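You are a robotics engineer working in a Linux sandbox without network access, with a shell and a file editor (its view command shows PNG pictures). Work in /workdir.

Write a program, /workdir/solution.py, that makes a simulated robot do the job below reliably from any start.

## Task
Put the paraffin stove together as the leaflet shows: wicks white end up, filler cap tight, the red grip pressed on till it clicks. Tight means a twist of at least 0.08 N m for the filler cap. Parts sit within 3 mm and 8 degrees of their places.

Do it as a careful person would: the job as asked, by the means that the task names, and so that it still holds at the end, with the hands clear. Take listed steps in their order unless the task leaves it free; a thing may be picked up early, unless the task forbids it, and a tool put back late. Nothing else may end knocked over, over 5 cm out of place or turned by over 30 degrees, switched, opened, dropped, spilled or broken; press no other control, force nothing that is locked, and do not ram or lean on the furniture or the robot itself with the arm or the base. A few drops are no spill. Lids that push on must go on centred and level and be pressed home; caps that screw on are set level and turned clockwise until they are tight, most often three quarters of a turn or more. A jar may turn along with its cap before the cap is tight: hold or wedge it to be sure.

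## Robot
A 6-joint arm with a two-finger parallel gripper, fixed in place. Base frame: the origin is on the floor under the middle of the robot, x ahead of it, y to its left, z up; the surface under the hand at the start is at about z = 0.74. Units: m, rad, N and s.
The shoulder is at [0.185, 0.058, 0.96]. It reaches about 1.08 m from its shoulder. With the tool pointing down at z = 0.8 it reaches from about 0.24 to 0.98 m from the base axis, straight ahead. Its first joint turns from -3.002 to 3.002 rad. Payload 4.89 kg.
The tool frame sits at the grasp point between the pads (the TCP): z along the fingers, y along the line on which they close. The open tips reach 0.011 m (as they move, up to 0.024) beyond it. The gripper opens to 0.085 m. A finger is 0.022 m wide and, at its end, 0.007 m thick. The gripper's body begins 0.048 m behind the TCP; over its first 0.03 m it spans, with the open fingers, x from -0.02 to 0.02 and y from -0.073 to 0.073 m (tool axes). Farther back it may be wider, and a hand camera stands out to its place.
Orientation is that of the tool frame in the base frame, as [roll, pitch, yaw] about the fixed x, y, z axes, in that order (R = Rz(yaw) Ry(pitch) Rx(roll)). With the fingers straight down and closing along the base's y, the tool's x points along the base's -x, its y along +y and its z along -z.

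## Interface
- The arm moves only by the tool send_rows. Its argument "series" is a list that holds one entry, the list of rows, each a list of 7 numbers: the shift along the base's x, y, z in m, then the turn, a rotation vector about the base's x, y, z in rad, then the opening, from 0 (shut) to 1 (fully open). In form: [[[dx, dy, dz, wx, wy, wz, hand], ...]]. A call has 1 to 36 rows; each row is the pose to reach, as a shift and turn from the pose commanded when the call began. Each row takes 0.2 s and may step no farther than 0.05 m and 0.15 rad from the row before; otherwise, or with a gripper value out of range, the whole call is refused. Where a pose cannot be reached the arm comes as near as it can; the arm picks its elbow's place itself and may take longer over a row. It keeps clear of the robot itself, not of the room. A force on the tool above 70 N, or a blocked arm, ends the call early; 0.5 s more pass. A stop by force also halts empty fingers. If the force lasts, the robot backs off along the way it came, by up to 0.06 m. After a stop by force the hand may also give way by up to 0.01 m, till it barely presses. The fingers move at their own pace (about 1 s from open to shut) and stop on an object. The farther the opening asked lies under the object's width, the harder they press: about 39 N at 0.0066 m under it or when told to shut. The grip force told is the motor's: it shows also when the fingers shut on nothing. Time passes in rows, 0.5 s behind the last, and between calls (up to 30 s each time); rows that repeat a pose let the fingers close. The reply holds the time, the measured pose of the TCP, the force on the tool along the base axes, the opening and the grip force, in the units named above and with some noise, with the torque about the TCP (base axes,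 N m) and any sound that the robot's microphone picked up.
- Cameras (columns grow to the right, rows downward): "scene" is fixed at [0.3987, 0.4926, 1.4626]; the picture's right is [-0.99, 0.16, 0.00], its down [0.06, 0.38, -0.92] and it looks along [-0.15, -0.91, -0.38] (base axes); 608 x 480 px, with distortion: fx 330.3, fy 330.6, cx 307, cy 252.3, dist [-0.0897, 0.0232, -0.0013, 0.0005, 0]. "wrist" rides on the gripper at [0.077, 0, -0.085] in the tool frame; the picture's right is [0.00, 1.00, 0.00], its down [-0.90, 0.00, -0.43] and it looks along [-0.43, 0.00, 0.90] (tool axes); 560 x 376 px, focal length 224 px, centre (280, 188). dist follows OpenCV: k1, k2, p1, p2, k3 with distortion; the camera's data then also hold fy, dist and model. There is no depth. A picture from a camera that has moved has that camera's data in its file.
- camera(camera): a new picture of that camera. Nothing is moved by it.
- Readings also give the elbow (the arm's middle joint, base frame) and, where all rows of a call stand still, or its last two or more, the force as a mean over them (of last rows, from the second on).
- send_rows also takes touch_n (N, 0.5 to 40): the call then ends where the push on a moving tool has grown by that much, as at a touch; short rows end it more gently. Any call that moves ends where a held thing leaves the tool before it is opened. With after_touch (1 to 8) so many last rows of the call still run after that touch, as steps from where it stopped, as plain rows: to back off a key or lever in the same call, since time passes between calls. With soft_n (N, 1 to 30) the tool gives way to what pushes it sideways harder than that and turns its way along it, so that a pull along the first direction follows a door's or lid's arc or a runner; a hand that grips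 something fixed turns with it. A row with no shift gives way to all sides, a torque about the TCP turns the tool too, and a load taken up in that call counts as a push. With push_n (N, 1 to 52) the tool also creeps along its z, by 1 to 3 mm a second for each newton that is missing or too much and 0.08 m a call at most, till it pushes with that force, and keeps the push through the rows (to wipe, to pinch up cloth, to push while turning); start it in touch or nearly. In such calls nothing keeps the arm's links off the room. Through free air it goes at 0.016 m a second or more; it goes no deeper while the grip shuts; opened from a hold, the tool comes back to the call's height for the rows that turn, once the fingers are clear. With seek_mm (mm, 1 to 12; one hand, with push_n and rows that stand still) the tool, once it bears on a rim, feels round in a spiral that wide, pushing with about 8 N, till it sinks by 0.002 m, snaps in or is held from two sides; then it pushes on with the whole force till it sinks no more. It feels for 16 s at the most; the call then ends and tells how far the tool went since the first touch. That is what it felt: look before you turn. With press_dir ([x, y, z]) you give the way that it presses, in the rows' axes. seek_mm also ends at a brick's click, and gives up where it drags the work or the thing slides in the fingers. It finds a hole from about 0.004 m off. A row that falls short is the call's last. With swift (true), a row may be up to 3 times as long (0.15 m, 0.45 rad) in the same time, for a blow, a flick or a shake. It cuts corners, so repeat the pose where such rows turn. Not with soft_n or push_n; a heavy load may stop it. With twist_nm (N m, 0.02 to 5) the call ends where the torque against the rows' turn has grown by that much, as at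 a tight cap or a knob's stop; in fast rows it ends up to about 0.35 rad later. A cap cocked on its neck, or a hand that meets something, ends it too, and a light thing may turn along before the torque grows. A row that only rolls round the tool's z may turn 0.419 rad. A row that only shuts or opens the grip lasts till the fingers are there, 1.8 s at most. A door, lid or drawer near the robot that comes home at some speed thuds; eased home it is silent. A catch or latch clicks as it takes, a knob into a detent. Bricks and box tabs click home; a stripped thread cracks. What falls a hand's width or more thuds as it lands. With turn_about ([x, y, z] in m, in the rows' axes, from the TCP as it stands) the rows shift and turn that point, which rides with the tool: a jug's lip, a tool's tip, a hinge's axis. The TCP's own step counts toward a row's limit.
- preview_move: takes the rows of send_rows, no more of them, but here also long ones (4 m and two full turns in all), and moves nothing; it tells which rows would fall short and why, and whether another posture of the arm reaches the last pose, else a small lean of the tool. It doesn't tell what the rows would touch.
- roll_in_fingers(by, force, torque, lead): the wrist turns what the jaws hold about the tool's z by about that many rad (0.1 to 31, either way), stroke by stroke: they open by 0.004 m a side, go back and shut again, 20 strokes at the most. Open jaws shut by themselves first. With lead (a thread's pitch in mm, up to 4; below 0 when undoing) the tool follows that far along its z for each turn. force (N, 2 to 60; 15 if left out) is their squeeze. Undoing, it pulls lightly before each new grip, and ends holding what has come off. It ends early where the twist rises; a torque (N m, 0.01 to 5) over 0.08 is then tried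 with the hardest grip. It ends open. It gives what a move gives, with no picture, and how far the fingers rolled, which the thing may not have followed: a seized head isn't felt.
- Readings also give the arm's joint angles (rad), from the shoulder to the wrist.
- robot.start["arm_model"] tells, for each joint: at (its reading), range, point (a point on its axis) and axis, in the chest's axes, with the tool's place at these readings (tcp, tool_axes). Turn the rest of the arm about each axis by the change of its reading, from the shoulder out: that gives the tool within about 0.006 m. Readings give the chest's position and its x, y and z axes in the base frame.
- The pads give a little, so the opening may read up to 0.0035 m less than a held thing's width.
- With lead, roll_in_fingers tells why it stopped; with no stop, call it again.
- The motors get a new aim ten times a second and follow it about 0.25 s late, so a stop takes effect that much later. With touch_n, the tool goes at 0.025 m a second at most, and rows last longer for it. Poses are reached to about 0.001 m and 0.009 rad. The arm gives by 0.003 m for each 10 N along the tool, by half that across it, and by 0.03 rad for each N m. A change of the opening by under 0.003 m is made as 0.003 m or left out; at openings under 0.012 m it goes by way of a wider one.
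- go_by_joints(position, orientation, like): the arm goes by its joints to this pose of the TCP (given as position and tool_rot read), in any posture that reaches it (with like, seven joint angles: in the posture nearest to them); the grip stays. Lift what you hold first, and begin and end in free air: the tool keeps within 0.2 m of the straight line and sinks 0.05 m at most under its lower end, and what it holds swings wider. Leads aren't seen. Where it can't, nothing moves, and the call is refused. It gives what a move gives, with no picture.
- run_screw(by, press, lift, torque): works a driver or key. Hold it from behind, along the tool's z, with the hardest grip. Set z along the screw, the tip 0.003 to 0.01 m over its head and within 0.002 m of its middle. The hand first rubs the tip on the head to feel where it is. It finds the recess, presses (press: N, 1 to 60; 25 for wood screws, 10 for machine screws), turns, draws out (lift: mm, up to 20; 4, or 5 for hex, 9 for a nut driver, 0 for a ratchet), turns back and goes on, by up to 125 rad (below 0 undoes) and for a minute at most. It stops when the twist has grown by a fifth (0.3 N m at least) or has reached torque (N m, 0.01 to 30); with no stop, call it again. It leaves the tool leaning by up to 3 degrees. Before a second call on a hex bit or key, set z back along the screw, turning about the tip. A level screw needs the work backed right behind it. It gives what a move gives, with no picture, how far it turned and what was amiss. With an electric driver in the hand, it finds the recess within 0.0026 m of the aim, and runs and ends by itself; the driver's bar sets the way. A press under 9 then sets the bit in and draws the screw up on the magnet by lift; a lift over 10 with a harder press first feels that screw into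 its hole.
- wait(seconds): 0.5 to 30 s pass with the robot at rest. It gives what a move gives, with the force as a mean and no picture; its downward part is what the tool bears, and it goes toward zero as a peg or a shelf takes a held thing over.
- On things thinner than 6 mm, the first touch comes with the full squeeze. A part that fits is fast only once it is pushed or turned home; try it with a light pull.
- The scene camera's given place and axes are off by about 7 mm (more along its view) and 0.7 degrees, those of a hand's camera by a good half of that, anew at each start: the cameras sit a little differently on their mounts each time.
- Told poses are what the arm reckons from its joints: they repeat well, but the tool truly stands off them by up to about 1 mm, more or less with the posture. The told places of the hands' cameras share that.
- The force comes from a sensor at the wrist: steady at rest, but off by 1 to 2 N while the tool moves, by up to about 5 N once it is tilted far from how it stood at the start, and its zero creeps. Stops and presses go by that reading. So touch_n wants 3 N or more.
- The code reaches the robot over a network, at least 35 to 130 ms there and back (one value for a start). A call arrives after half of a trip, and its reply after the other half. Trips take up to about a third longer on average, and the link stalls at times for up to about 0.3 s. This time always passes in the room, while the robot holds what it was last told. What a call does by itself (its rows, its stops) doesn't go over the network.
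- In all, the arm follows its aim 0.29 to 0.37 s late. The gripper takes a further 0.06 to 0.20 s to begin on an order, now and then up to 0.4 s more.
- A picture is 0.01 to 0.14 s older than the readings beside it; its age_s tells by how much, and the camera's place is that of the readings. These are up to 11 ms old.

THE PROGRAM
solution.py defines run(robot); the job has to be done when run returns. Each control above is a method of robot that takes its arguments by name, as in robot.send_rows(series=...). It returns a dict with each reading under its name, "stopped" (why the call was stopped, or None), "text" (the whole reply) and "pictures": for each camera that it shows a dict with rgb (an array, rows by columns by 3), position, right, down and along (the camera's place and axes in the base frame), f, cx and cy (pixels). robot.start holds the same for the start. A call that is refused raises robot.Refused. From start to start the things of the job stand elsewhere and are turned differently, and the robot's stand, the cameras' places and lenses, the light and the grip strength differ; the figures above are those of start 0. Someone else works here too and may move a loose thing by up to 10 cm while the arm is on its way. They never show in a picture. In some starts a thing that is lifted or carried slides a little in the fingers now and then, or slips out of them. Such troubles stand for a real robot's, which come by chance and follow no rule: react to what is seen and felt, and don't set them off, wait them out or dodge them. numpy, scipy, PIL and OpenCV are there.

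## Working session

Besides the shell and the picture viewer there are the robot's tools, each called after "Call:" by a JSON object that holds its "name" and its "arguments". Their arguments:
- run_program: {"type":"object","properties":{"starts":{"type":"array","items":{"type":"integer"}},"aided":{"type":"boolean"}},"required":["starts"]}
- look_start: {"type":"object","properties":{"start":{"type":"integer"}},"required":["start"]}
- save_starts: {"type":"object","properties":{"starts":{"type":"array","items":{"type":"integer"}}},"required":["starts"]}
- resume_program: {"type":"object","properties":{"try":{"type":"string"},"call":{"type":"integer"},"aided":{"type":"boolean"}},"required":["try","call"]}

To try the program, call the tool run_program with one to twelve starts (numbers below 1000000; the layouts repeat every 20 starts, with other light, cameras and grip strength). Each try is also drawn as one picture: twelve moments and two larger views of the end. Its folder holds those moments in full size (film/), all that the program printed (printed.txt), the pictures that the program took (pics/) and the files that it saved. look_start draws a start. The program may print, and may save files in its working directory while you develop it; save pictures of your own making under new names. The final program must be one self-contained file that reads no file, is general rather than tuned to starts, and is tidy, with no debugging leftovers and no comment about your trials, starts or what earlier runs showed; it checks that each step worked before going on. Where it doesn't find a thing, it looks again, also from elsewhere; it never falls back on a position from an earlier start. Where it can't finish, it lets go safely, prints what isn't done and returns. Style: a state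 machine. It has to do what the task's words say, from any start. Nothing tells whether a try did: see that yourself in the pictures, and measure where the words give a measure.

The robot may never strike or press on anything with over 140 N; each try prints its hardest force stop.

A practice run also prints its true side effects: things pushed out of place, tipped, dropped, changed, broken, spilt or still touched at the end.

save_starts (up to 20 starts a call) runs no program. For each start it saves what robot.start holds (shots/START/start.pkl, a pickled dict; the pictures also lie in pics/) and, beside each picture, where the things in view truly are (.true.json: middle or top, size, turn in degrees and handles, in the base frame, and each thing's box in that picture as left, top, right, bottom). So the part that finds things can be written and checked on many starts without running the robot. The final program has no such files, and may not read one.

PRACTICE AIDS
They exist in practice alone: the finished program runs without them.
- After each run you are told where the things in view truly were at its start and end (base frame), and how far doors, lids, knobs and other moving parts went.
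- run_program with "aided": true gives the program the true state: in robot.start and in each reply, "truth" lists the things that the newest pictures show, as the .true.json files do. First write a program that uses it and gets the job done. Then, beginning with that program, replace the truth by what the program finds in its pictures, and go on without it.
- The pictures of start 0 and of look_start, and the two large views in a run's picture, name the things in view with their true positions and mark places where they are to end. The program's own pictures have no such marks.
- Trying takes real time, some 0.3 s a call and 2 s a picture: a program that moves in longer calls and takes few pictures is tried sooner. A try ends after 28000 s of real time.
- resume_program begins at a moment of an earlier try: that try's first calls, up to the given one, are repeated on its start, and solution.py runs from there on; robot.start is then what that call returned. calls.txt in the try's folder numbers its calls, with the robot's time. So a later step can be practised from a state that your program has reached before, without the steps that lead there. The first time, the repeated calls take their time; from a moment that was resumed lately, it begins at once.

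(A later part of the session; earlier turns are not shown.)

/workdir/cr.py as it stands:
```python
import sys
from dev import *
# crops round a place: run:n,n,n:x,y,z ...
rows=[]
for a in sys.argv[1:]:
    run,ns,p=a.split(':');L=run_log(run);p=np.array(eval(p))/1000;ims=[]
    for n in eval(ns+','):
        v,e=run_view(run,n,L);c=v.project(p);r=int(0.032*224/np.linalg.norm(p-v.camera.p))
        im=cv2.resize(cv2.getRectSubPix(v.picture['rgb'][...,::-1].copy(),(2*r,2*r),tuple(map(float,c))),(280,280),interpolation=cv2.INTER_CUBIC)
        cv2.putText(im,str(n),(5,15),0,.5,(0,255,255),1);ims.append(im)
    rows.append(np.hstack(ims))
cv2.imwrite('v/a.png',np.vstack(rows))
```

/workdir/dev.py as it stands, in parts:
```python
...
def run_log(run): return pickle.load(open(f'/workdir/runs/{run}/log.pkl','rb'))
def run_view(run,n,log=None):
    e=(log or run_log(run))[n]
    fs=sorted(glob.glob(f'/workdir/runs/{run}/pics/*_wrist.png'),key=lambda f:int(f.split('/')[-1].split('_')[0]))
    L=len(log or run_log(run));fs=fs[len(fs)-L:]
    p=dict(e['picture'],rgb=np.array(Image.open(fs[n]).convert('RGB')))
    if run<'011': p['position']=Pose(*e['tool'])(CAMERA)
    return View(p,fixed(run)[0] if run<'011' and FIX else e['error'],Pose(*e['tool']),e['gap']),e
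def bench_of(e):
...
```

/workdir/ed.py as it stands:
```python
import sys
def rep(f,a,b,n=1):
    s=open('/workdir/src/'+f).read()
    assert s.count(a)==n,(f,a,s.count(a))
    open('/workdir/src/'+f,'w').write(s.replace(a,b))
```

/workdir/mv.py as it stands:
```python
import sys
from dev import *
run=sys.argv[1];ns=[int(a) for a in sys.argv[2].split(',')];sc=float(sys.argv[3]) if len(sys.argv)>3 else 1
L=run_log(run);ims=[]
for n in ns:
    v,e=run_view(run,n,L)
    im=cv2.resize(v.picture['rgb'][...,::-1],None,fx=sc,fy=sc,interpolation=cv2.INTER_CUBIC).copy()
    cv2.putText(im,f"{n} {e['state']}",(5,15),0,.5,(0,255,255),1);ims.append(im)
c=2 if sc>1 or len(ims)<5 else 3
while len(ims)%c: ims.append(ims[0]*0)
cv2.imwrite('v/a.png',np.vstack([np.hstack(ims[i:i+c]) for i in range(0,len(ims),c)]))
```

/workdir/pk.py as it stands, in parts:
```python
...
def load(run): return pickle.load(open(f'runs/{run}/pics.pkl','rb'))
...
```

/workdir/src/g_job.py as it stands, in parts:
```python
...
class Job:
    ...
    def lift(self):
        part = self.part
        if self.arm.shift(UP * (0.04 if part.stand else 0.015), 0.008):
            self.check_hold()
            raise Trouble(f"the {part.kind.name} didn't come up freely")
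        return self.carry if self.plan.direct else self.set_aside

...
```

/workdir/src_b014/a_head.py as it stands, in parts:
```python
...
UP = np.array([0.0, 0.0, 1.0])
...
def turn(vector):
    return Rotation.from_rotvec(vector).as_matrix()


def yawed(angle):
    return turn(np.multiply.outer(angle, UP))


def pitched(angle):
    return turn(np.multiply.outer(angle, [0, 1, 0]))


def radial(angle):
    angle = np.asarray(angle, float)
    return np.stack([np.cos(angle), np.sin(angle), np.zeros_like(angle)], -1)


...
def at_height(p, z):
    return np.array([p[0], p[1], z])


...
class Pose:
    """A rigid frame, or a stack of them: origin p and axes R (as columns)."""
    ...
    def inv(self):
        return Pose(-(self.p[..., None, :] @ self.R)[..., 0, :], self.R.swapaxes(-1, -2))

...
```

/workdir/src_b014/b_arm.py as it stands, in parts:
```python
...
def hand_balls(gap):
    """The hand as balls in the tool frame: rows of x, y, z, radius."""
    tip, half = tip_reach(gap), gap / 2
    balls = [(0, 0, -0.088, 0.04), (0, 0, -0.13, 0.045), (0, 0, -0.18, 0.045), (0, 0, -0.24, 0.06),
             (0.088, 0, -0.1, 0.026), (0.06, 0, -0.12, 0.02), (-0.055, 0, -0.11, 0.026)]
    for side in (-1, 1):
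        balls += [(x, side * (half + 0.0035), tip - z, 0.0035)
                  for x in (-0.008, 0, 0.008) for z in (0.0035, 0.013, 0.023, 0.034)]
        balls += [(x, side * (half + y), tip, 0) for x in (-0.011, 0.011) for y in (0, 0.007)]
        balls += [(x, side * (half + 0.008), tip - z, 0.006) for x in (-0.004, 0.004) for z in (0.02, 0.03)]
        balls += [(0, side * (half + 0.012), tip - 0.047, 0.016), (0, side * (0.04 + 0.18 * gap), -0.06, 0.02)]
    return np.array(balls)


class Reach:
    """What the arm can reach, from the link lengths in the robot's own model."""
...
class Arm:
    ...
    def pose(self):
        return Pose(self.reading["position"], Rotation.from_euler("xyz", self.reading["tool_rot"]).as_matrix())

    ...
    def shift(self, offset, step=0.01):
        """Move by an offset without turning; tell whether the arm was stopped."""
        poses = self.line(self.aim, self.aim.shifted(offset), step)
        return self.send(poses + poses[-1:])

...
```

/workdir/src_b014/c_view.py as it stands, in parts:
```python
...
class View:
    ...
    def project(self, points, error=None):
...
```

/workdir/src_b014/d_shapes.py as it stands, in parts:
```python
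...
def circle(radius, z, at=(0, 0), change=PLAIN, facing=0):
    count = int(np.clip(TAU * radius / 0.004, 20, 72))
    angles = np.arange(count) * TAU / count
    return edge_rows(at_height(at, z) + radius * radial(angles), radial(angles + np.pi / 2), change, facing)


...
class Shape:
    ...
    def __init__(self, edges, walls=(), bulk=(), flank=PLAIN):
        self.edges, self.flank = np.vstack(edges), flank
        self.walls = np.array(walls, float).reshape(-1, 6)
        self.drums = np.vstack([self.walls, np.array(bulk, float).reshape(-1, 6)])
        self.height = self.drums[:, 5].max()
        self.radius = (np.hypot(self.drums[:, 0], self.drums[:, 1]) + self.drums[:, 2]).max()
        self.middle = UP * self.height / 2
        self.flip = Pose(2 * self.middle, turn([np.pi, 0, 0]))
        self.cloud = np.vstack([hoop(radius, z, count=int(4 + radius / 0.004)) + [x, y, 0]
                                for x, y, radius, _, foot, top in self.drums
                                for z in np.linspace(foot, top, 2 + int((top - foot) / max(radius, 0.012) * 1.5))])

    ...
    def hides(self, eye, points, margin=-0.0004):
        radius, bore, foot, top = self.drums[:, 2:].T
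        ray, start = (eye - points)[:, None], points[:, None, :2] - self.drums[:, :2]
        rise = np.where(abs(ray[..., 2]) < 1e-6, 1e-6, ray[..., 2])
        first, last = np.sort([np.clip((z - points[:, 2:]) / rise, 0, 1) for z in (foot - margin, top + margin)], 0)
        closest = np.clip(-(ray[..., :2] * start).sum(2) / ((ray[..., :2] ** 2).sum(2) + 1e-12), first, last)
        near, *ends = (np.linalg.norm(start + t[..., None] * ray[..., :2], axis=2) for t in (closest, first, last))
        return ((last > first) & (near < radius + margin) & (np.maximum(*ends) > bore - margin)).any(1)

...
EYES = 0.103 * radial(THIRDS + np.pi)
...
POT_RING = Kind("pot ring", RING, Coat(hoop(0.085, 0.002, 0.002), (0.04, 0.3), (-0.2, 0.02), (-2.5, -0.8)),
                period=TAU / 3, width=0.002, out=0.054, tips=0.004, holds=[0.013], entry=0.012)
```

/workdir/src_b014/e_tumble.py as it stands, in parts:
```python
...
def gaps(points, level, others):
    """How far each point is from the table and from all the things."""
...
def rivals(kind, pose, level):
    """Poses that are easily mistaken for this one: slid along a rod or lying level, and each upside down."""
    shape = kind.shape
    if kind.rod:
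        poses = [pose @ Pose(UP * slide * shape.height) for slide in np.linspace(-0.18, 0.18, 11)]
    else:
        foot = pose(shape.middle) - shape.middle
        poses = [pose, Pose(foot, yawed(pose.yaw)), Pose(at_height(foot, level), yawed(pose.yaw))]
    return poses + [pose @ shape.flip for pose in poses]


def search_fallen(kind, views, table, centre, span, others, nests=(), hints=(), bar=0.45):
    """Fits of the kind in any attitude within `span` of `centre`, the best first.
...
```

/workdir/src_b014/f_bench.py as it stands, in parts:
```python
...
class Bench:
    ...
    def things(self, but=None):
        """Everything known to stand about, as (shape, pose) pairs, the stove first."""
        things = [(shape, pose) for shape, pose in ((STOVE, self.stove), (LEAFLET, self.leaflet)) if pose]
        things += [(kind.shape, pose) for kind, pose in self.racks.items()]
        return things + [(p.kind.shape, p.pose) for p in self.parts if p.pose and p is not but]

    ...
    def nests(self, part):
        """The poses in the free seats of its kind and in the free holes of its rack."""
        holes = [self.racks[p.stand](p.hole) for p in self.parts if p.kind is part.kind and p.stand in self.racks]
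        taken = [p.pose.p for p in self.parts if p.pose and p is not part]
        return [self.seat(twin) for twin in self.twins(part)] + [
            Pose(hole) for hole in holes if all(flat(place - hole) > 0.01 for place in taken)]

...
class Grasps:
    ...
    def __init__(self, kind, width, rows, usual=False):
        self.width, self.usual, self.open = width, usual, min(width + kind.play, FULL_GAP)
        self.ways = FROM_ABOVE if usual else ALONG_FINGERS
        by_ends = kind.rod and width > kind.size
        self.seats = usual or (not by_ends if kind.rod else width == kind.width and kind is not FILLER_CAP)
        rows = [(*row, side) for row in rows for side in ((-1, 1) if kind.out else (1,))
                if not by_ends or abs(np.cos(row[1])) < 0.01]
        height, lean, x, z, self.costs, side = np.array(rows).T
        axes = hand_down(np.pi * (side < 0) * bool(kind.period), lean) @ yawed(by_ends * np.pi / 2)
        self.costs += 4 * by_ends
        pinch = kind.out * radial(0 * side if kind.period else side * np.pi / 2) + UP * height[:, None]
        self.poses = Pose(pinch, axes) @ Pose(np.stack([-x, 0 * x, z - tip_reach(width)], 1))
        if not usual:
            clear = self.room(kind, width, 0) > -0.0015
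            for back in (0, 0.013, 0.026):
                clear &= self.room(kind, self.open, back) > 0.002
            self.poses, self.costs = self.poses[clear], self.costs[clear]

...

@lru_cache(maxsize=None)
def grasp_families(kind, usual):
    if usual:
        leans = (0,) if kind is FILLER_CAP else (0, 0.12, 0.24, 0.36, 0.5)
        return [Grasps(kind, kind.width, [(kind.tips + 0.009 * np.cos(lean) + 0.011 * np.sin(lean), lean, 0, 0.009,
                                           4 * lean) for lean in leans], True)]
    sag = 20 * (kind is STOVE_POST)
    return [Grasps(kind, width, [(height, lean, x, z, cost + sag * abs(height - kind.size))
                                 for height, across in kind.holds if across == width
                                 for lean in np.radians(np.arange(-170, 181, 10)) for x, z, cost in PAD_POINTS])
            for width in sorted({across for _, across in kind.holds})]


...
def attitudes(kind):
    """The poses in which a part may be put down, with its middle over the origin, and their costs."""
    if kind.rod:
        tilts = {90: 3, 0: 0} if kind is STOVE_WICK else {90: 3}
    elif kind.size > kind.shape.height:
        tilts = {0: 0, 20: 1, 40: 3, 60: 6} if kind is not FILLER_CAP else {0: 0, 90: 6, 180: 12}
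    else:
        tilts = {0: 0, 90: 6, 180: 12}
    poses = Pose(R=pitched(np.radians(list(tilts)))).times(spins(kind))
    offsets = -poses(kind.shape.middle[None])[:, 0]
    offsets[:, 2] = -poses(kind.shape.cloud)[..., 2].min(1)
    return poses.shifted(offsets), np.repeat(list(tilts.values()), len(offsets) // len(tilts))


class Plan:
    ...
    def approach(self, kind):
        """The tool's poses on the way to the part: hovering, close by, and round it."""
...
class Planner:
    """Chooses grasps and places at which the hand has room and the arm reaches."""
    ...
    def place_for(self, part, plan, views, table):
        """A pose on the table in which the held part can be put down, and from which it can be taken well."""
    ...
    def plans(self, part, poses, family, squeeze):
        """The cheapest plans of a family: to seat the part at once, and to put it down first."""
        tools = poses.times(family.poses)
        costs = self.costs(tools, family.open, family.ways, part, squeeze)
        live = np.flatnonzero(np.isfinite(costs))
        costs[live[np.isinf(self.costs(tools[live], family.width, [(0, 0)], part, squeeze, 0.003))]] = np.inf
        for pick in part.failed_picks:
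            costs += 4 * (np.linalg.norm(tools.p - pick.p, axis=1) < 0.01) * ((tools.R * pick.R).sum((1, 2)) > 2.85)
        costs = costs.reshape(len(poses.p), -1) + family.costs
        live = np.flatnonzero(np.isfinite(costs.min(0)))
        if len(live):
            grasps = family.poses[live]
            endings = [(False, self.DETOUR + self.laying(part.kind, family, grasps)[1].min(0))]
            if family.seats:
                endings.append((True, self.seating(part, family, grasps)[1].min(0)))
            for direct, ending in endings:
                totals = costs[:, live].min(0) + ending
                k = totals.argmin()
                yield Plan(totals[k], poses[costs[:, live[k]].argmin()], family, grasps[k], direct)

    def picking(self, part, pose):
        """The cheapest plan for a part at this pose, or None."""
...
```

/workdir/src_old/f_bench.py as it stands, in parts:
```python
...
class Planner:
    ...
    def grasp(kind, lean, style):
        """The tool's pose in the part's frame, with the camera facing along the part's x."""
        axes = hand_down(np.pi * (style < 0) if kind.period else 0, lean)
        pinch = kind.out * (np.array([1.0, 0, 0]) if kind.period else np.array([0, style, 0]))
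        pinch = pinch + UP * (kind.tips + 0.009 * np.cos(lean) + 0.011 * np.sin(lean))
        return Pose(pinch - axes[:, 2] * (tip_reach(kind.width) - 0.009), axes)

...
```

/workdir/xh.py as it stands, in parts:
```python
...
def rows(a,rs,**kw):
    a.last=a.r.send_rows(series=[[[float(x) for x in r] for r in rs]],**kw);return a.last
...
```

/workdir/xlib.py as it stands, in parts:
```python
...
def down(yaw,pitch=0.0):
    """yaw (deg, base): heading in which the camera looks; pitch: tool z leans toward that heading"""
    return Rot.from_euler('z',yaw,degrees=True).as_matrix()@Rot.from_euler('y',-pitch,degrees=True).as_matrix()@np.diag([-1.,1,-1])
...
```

View /workdir/v/a.png

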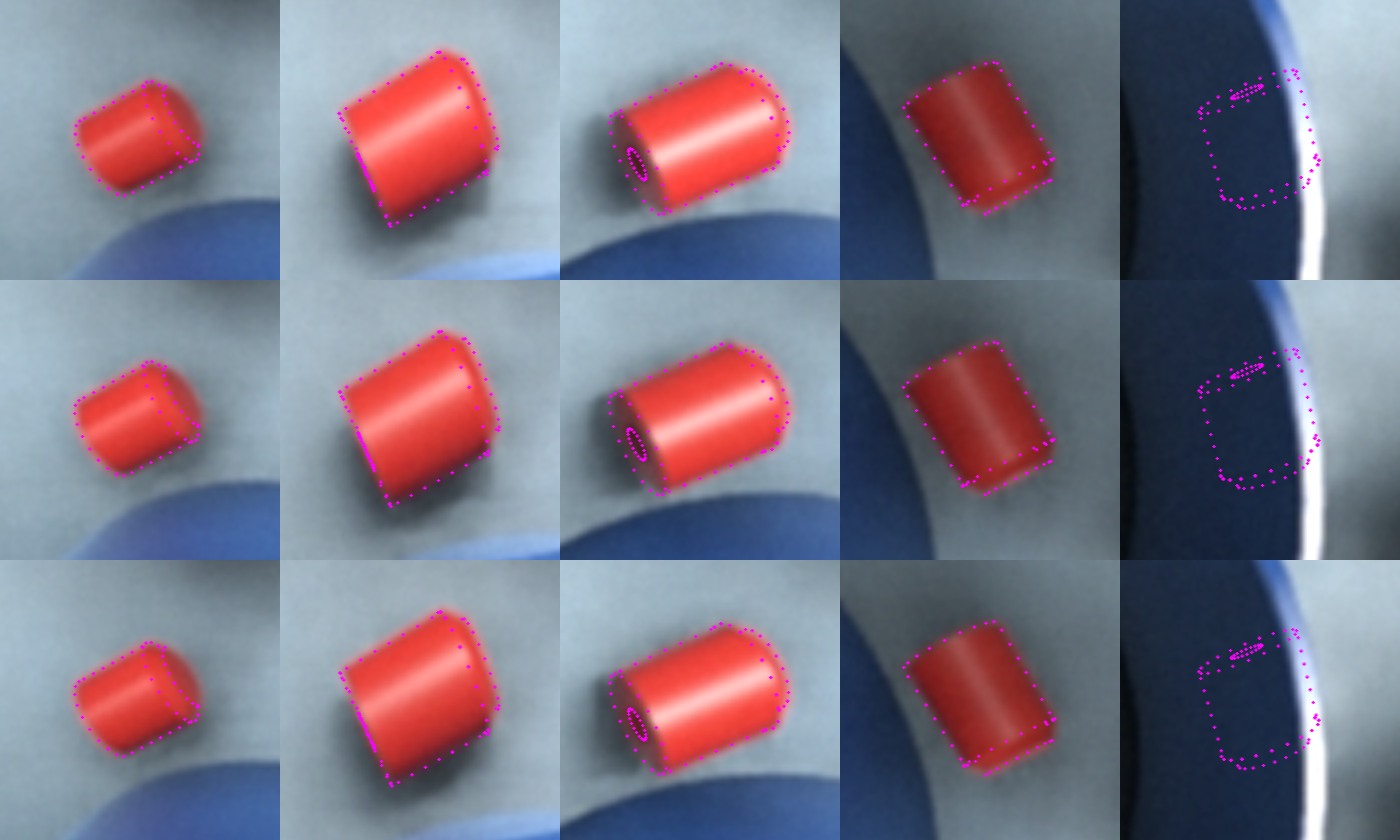

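```bash
cd /workdir; python3 - <<'E'
from ed import rep
rep('e_tumble.py','''    """Poses that are easily mistaken for this one: slid along a rod or lying level, and each upside down."""''','''    """Poses that are easily mistaken for this one: slid along a rod, standing or lying, and each end for end."""''')
rep('e_tumble.py','''        poses = [pose, Pose(foot, yawed(pose.yaw)), Pose(at_height(foot, level), yawed(pose.yaw))]
''','''        poses = [pose, Pose(foot, yawed(pose.yaw)), Pose(at_height(foot, level), yawed(pose.yaw))]
        if shape.height > 0.9 * shape.radius:
            poses += [Pose(at_height(foot, level + shape.radius) - axes @ shape.middle, axes)
                      for axes in yawed(np.arange(8) * np.pi / 8) @ pitched(np.pi / 2)]
''')
E
grep -A4 -E '^take wick#3' runs/015_start91/trace.txt | grep -vE '^--|recover' | cut -c1-150 | head -44; grep PLAN runs/015_start91/trace.txt | sed -n 5,14p; python3 cr.py 015_start91:33,34,35,36,37:630,-391,835 015_start91:53,54,55,56,57:630,-391,835
```

```text
take wick#3
      t284.8 [741.2 -153.3 830.7] F [-0.4, -0.4, 0.7] gap 22.8 
      t286.6 [740.7 -154.3 808.4] F [-0.6, -0.2, 1.3] gap 22.8 
      t288.3 [740.7 -154.4 808.4] F [-0.3, -0.3, 1.2] gap 10.4 
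lift wick#3
take wick#3
      t391.1 [601.3 -458.1 872.1] F [0.3, 0.8, 4.2] gap 22.8 
      t393.6 [610.6 -437.8 859.5] F [0.2, 0.7, 3.9] gap 22.8 TOUCH
  !! Trouble('the fingers met something on the way to the wick')
take wick#3
      t445.3 [603.6 -432.8 890.4] F [0.1, 0.6, 3.0] gap 22.8 
      t447.8 [614.0 -419.0 865.0] F [-0.3, 0.5, 3.6] gap 22.8 TOUCH
  !! Trouble('the fingers met something on the way to the wick')
take wick#3
      t508.2 [603.1 -432.7 890.8] F [0.5, 0.2, 2.9] gap 22.8 
      t510.9 [614.2 -420.0 865.3] F [-0.5, 0.0, 3.5] gap 22.8 TOUCH
  !! Trouble('the fingers met something on the way to the wick')
take wick#3
      t569.3 [601.7 -457.8 871.8] F [0.0, 1.0, 3.8] gap 22.8 
      t571.7 [610.7 -436.8 859.6] F [0.1, 0.5, 4.0] gap 22.8 TOUCH
  !! Trouble('the fingers met something on the way to the wick')
take wick#3
      t625.5 [603.6 -432.5 890.0] F [-0.3, 0.6, 2.8] gap 22.8 
      t628.1 [614.1 -418.5 865.2] F [0.0, 0.2, 3.6] gap 22.8 TOUCH
  !! Trouble('the fingers met something on the way to the wick')
take wick#3
      t686.3 [603.4 -432.7 890.8] F [0.1, 0.3, 2.5] gap 22.8 
      t689.1 [614.0 -419.0 864.8] F [0.4, 0.1, 3.4] gap 22.8 TOUCH
  !! Trouble('the fingers met something on the way to the wick')
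take wick#3
      t749.7 [601.8 -457.5 871.2] F [0.2, 0.4, 4.2] gap 22.8 
      t752.1 [610.4 -436.5 858.3] F [0.2, 0.8, 4.0] gap 22.8 TOUCH
  !! Trouble('the fingers met something on the way to the wick')
take wick#3
      t805.1 [603.6 -431.2 890.5] F [-0.2, 0.7, 3.2] gap 22.8 
      t807.8 [614.6 -418.2 865.0] F [-0.5, 0.5, 3.4] gap 22.8 TOUCH
  !! Trouble('the fingers met something on the way to the wick')
     PLAN cost 2.1 usual direct slant 0 lean 0 tcp [0.0 0.0 68.3]
     PLAN cost 12.3 rescue direct slant 61 lean 30 tcp [-17.6 0.0 66.5]
     PLAN cost 13.5 rescue direct slant 34 lean 60 tcp [22.5 0.0 55.7]
     PLAN cost 13.5 rescue direct slant 34 lean 60 tcp [-22.5 0.0 55.7]
     PLAN cost 16.4 rescue direct slant 61 lean 30 tcp [-17.6 0.0 66.5]
     PLAN cost 17.4 rescue direct slant 34 lean 60 tcp [22.5 0.0 55.7]
     PLAN cost 17.6 rescue direct slant 34 lean 60 tcp [-22.5 0.0 55.7]
     PLAN cost 20.6 rescue direct slant 62 lean 30 tcp [-17.6 0.0 66.5]
     PLAN cost 21.5 rescue direct slant 34 lean 60 tcp [22.5 0.0 55.7]
     PLAN cost 2.1 usual direct slant 0 lean 0 tcp [0.0 0.0 68.3]
```

View /workdir/v/a.png

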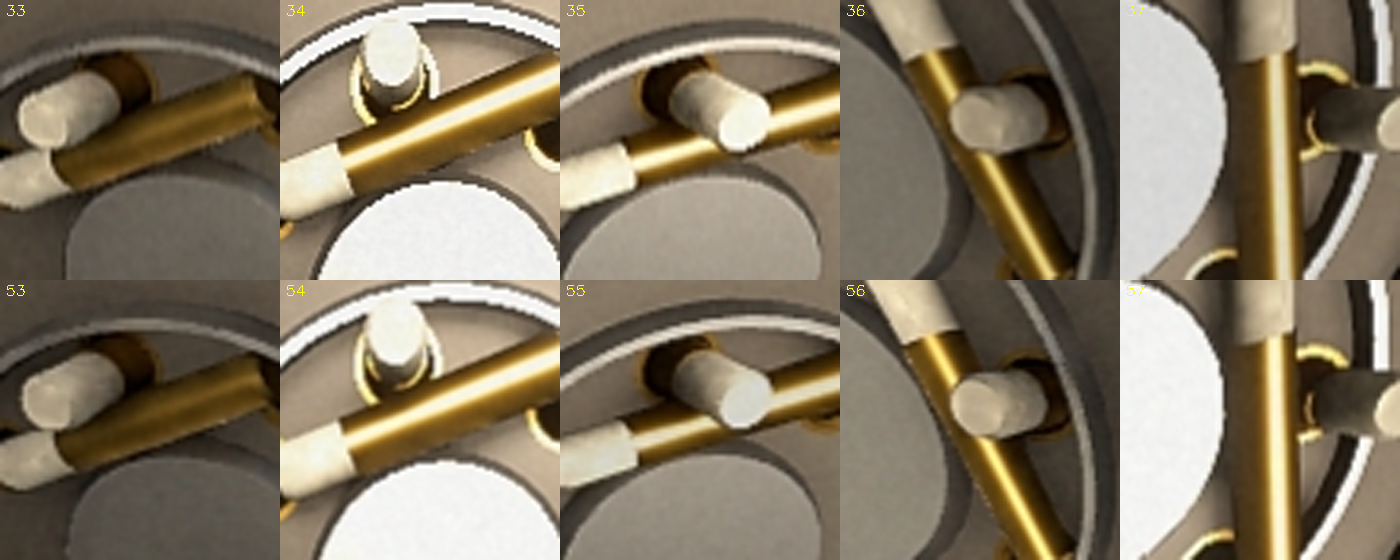

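```bash
cd /workdir; awk '/carry pot ring/{f=1} f' /tmp/t91.txt | grep -v pic | head -20 | cut -c1-250;  awk '/carry pot ring/{f=1} f' /tmp/t91.txt | grep pic | head -10 | tr '\n' ' '; N=$(awk '/carry pot ring/{f=1} f' /tmp/t91.txt | grep pic | head -1 | awk '{print $NF}'); python3 mv.py 015_start91 $N,$((N+1)),$((N+2)),$((N+3)),$((N+4)),$((N+5))
```

```text
2643:carry pot ring#17
2646:  !! Trouble('INDUCED DROP')
2647:recover pot ring#17
2649:inspect pot ring#17
2650:hunt pot ring#17
2665:     FALLEN s0.63 m152 c0.85 t115 [714.9 -386.6 899.8] (true [20.1 -5.4 3.2] t65)
2666:inspect pot ring#17
2679:     FALLEN s0.59 m24 c0.61 t115 [714.6 -386.6 901.2] (true [20.4 -5.4 1.8] t65)
2680:inspect pot ring#17
2681:hunt pot ring#17
2696:     FALLEN 
2697:inspect pot ring#17
2698:hunt pot ring#17
2713:     FALLEN 
2714:inspect pot ring#17
2715:hunt pot ring#17
2730:     FALLEN 
2731:inspect pot ring#17
2732:hunt pot ring#17
2733:give_up pot ring#17
2653:   pic 285 2655:   pic 286 2657:   pic 287 2659:   pic 288 2662:   pic 289 2668:   pic 290 2670:   pic 291 2672:   pic 292 2674:   pic 293 2676:   pic 294 
```

View /workdir/v/a.png

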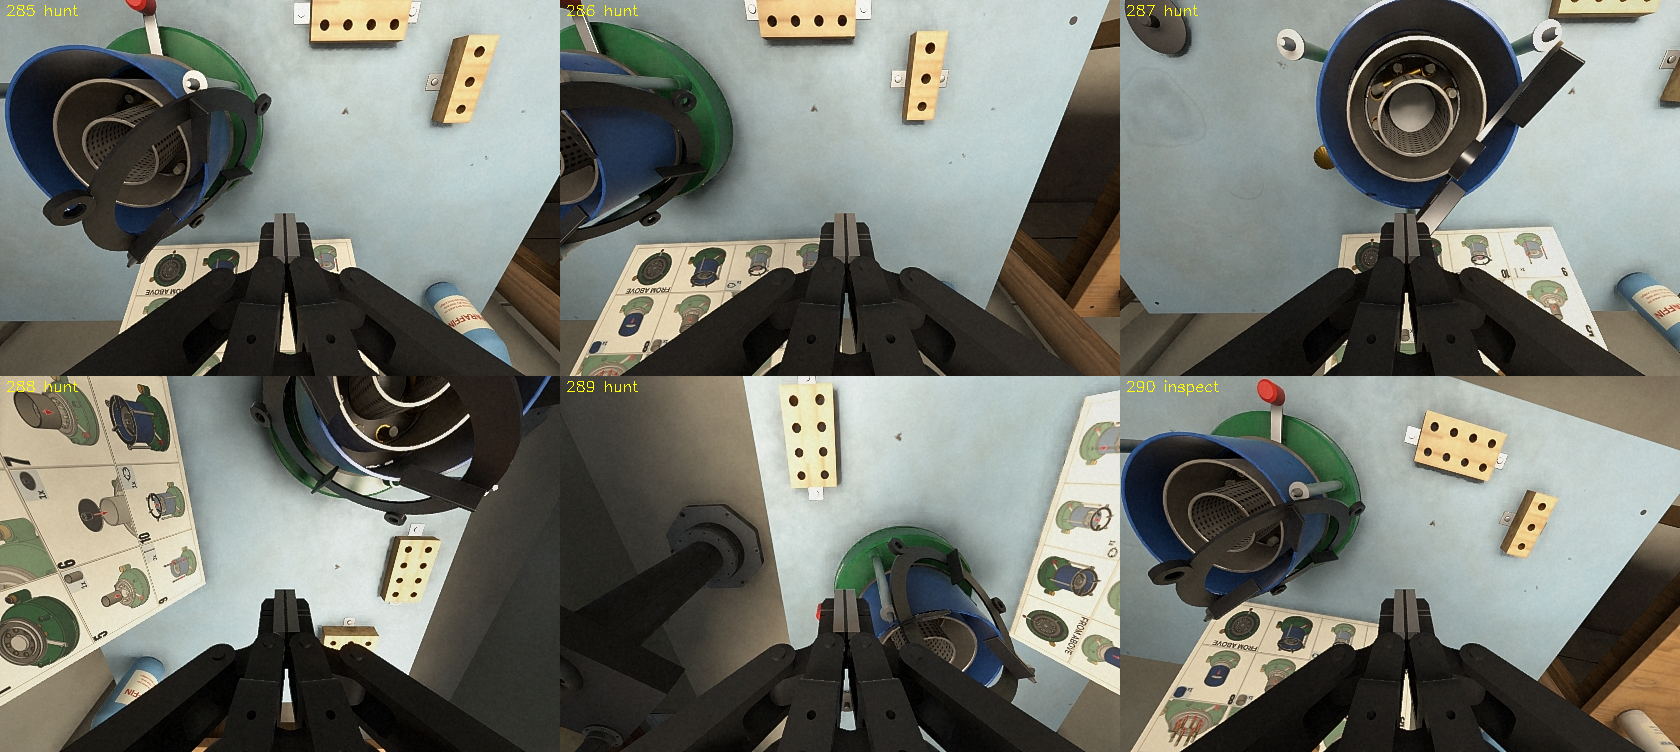

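```bash
cd /workdir; python3 - <<'E'
from ed import rep
rep('d_shapes.py','''        self.flip = Pose(2 * self.middle, turn([np.pi, 0, 0]))
''','''        radius, bore, foot, top = self.drums[:, 2:].T
        volumes = (radius ** 2 - np.maximum(bore, 0) ** 2) * (top - foot)
        self.flip = Pose(UP * np.average(foot + top, weights=volumes), turn([np.pi, 0, 0]))
''')
rep('b_arm.py','''        balls += [(x, side * (half + y), tip, 0) for x in (-0.011, 0.011) for y in (0, 0.007)]
''','''        balls += [(x, side * (half + y), tip - z, 0)
                  for x in (-0.011, 0.011) for y in (0, 0.007) for z in (0, 0.007, 0.02)]
''')
rep('f_bench.py','''            costs += 4 * (np.linalg.norm(tools.p - pick.p, axis=1) < 0.01) * ((tools.R * pick.R).sum((1, 2)) > 2.85)
''','''            alike = abs((tools.R * pick.R).sum(1)).min(1) > 0.93
            costs += 8 * (alike & (np.linalg.norm(tools.p - pick.p, axis=1) < 0.012))
''')
rep('f_bench.py','''        pinch = kind.out * radial(0 * side if kind.period else side * np.pi / 2) + UP * height[:, None]
''','''        out = EYES[0, 0] if self.by_eye else kind.out
        pinch = out * radial(0 * side if kind.period else side * np.pi / 2) + UP * height[:, None]
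''')
rep('f_bench.py','''        by_ends = kind.rod and width > kind.size
''','''        by_ends, self.by_eye = kind.rod and width > kind.size, kind is POT_RING and width > kind.width
''')
rep('f_bench.py','''        self.costs += 4 * by_ends
''','''        self.costs += 4 * (by_ends or self.by_eye)
''')
rep('f_bench.py','''{0: 0, 20: 1, 40: 3, 60: 6} if''','''{0: 0, 20: 1, 40: 3, 60: 6, 72: 10} if''')
rep('d_shapes.py','''holds=[0.013], entry=0.012)''','''holds=[0.013, (0.0035, 0.0214)],
                entry=0.012)''')
rep('g_job.py','''        if self.arm.shift(UP * (0.04 if part.stand else 0.015), 0.008):''','''        if self.arm.shift(UP * (0.2 if self.plan.family.by_eye else 0.04 if part.stand else 0.015), 0.008):''')
E
cat > t49.py <<'E'
exec(open('/workdir/eps.py').read().split("if __name__")[0])
def show(p): return p and 'cost %.1f %s %s w%.1f slant %.0f lean %.0f tcp %s'%(p.cost,'usual' if p.family.usual else 'rescue','direct' if p.direct else 'aside',p.family.width*1000,180-np.degrees((p.pose@p.grasp).tilt),180-np.degrees(p.grasp.tilt),(p.grasp.p*1000).round(1))
for run,n0 in (('015_start86',15),('015_start87',129),('015_start91',33),('015_start91',290)):
    L=run_log(run);e=L[n0];b=bench_of(e);part=b.parts[e['part']];K=part.kind;clue=part.pose;part.pose=None
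    V=[run_view(run,n,L)[0] for n in range(n0,n0+5)];t=time.time()
    F=search_fallen(K,V,e['table'],at_height(clue(K.shape.middle),b.level),K.size+.07,b.things(),b.nests(part),[clue],.55)
    print(run,K.name,[('t%.0f s%.2f m%.0f'%(np.degrees(f.pose.tilt),f.support,f.merit)) for f in F[:2]],'%.0fs'%(time.time()-t))
    part.pose=F[0].pose;P=Planner(b,Reach(pickle.load(open('shots/%d/start.pkl'%(int(run[-2:])%20),'rb'))))
    for k in range(4):
        t=time.time();p=P.picking(part,part.pose);print('  ',show(p),'%.1fs'%(time.time()-t))
        if not p: break
        if not p.direct:
            q=P.place_for(part,p,V,e['table']);print('      place',q.p,'tilt %.0f slant %.0f'%(np.degrees(q.tilt),180-np.degrees((q@p.grasp).tilt)))
        part.failed_picks.append(p.pose@p.grasp)
E
python3 t49.py; head -c 1500 xlib.py; head -20 runs/015_start87/calls.txt | cut -c1-150
```

```text
015_start86 red grip ['t91 s0.78 m43'] 8s
   None 0.1s
015_start87 pot ring ['t180 s0.78 m313'] 14s
   cost 30.2 rescue aside w2.0 slant 50 lean 130 tcp [41.   0.  -4.5] 0.6s
      place [ 0.8328 -0.3902  0.8292] tilt 72 slant 58
   cost 33.5 rescue aside w21.4 slant 50 lean 130 tcp [-113.6    0.   -11.9] 0.1s
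      place [ 0.8288 -0.4038  0.8292] tilt 72 slant 58
   cost 34.2 rescue aside w21.4 slant 50 lean 130 tcp [-113.6    0.   -11.9] 0.1s
      place [ 0.8276 -0.399   0.8292] tilt 72 slant 58
   cost 38.2 rescue aside w2.0 slant 50 lean 130 tcp [41.   0.  -4.5] 0.1s
      place [ 0.8328 -0.3902  0.8292] tilt 72 slant 58
015_start91 wick ['t90 s0.84 m43'] 16s
   cost 12.3 rescue direct w10.5 slant 61 lean 30 tcp [-17.6   0.   66.5] 1.6s
   cost 13.4 rescue direct w10.5 slant 33 lean 60 tcp [22.5  0.  55.7] 1.5s
   cost 20.3 rescue direct w10.5 slant 61 lean 30 tcp [-17.6   0.   66.5] 1.5s
   cost 21.4 rescue direct w10.5 slant 33 lean 60 tcp [22.5  0.  55.7] 1.5s
015_start91 pot ring ['t65 s0.75 m99'] 14s
   cost 4.5 rescue direct w2.0 slant 53 lean 30 tcp [64.4 -0.  30.9] 0.1s
   cost 6.6 rescue direct w2.0 slant 51 lean 60 tcp [68.4 -0.  30.5] 0.1s
   cost 9.7 rescue direct w2.0 slant 51 lean 60 tcp [74.9 -0.  19.3] 0.1s
   cost 12.5 rescue direct w2.0 slant 53 lean 30 tcp [64.4 -0.  30.9] 0.1s
import numpy as np, cv2, pickle
from scipy.spatial.transform import Rotation as Rot
np.set_printoptions(precision=4,suppress=True,linewidth=200)
TB=Rot.from_euler('z',-45,degrees=True).as_matrix()   # table -> base
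def W(X,Y,Z): return TB@np.array([X,Y,Z],float)
def down(yaw,pitch=0.0):
    """yaw (deg, base): heading in which the camera looks; pitch: tool z leans toward that heading"""
    return Rot.from_euler('z',yaw,degrees=True).as_matrix()@Rot.from_euler('y',-pitch,degrees=True).as_matrix()@np.diag([-1.,1,-1])
class Arm:
    def __init__(s,robot):
        s.r=robot;s.last=robot.start
        s.p=np.array(robot.start['position']);s.R=Rot.from_euler('xyz',robot.start['tool_rot']).as_matrix();s.g=min(1,robot.start['finger_gap']/0.085);s.n=0;s.pics=[]
    def sync(s):
        s.p=np.array(s.last['position']);s.R=Rot.from_euler('xyz',s.last['tool_rot']).as_matrix()
    def go(s,p=None,R=None,g=None,step=0.04,astep=0.13,hold=0,verbose=False,**kw):
        p=s.p if p is None else np.array(p,float);R=s.R if R is None else R
        if g is not None: s.g=g
        d=p-s.p;w=Rot.from_matrix(R@s.R.T).as_rotvec()
        n=max(1,int(np.ceil(max(np.linalg.norm(d)/step,np.linalg.norm(w)/astep))))
        k=0
        while k<n:
            m=min(36-hold,n-k)
            rows=[[*(d*(i+1)/n),*(w*(i+1)/n),s.g] for i in range(m)]
            if k+m==n: rows+=[rows[-1]]*hold
            s.last=s.r.send_rows(series=[[[float(x) for x in r] for r in rows]],**kw)
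            s.p=s.p+d*m/n;s.R=1 0.1 s camera
2 4.5 s send_rows
3 4.7 s camera
4 10.3 s send_rows
5 10.4 s camera
6 16.5 s send_rows
7 19.4 s send_rows
8 19.6 s camera
9 24.6 s send_rows
10 24.8 s camera
11 26.2 s send_rows
12 29.3 s send_rows
13 31.3 s send_rows
14 35.5 s send_rows
15 35.6 s camera
16 42.0 s send_rows
17 42.2 s camera
18 59.8 s send_rows
19 59.9 s camera
20 61.5 s send_rows
```

```bash
cd /workdir; python3 - <<'E'
from ed import rep
rep('f_bench.py','''        rows = [(*row, side) for row in rows for side in ((-1, 1) if kind.out else (1,))
                if not by_ends or abs(np.cos(row[1])) < 0.01]
''','''        rows = [(*row, side) for row in rows for side in ((-1, 1) if kind.out else (1,))]
''')
rep('f_bench.py','''@lru_cache(maxsize=None)
def grasp_families''','''def leans_for(kind, width):
    """The angles between the fingers and a part's axis at which it may be held across this width."""
    if kind.rod and width > kind.size:
        return np.radians([-90, 90])
    limit = 90 if kind is POT_RING and width == kind.width else 180
    return np.radians(np.arange(10 - limit, limit + 1, 10))


@lru_cache(maxsize=None)
def grasp_families''')
rep('f_bench.py','''for lean in np.radians(np.arange(-170, 181, 10)) for''','''for lean in leans_for(kind, width) for''')
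E
cat > t50.py <<'E'
exec(open('/workdir/eps.py').read().split("if __name__")[0])
run='015_start91';L=run_log(run);e=L[38];b=bench_of(e);part=b.parts[3];K=part.kind
P=Planner(b,Reach(pickle.load(open('shots/11/start.pkl','rb'))));S=b.stove.inv()
print('wick',S(part.pose.p),S(part.pose(UP*.058)),'standing',S(b.parts[2].pose.p))
V=[run_view(run,n,L)[0] for n in range(38,43)];rows=[]
for k in range(2):
    p=P.picking(part,part.pose);t=p.pose@p.grasp;part.failed_picks.append(t);print('pick',t.p*1000,'near',p.approach(K)[1].p*1000)
    B=hand_balls(p.family.open)
    for sh,po in b.things(part):
        g=gaps(t(B[:,:3]),-9,[(sh,po)])-B[:,3]
        if g.min()<.01: print('  ',[n for n,x in globals().items() if x is sh][:1],(g.min()*1000).round(1),B[g.argmin()]*1000,S(t(B[g.argmin(),:3]))*1000)
    c=B[B[:,3]==0][:,:3];c=t(c[c[:,2]>c[:,2].max()-1e-4]);ims=[]
    for v in V:
        im=cv2.resize(v.picture['rgb'][...,::-1].copy(),None,fx=4,fy=4,interpolation=cv2.INTER_CUBIC)
        for q in v.project(c): cv2.circle(im,tuple(np.round((q+.5)*4).astype(int).tolist()),3,(255,0,255),-1)
        m=(v.project(c).mean(0)+.5)*4;ims.append(cv2.getRectSubPix(im,(320,320),tuple(map(float,m))))
    rows.append(np.hstack(ims))
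cv2.imwrite('v/a.png',np.vstack(rows))
E
python3 t50.py; sed -n 255,264p runs/015_start91/trace.txt
```

```text
wick [ 0.0473 -0.014   0.096 ] [0.0186 0.0364 0.0957] standing [0.0413 0.0175 0.055 ]
pick [ 615.5101 -426.1522  852.6461] near [ 601.3765 -458.2912  871.812 ]
   ['STOVE'] -2.8 [-11.     -18.25    23.9861   0.    ] [36.3648 38.6654 87.2336]
   ['WICK'] 5.5 [ 11.     -11.25    23.9861   0.    ] [ 40.1885  28.2838 107.497 ]
pick [ 617.1119 -415.4796  857.4094] near [ 603.1596 -432.5567  890.7817]
   ['STOVE'] -2.7 [11.     18.25   23.9861  0.    ] [35.3681 40.4771 87.3493]
   ['WICK'] -0.8 [-11.      11.25    23.9861   0.    ] [41.3941 22.0402 99.87  ]
     PLAN cost 12.3 rescue direct slant 61 lean 30 tcp [-17.6 0.0 66.5]
      t385.6 [625.2 -447.6 903.1] F [0.4, -0.5, 3.4] gap 22.8 
      t389.1 [601.1 -458.6 902.2] F [0.5, 0.8, 3.7] gap 22.8 
take wick#3
      t391.1 [601.3 -458.1 872.1] F [0.3, 0.8, 4.2] gap 22.8 
      t393.6 [610.6 -437.8 859.5] F [0.2, 0.7, 3.9] gap 22.8 TOUCH
  !! Trouble('the fingers met something on the way to the wick')
recover wick#3
      t395.2 [596.3 -469.8 879.0] F [0.8, 0.9, 3.5] gap 22.8 
      t397.1 [596.6 -469.6 919.5] F [0.1, 0.9, 3.4] gap 22.8 
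```

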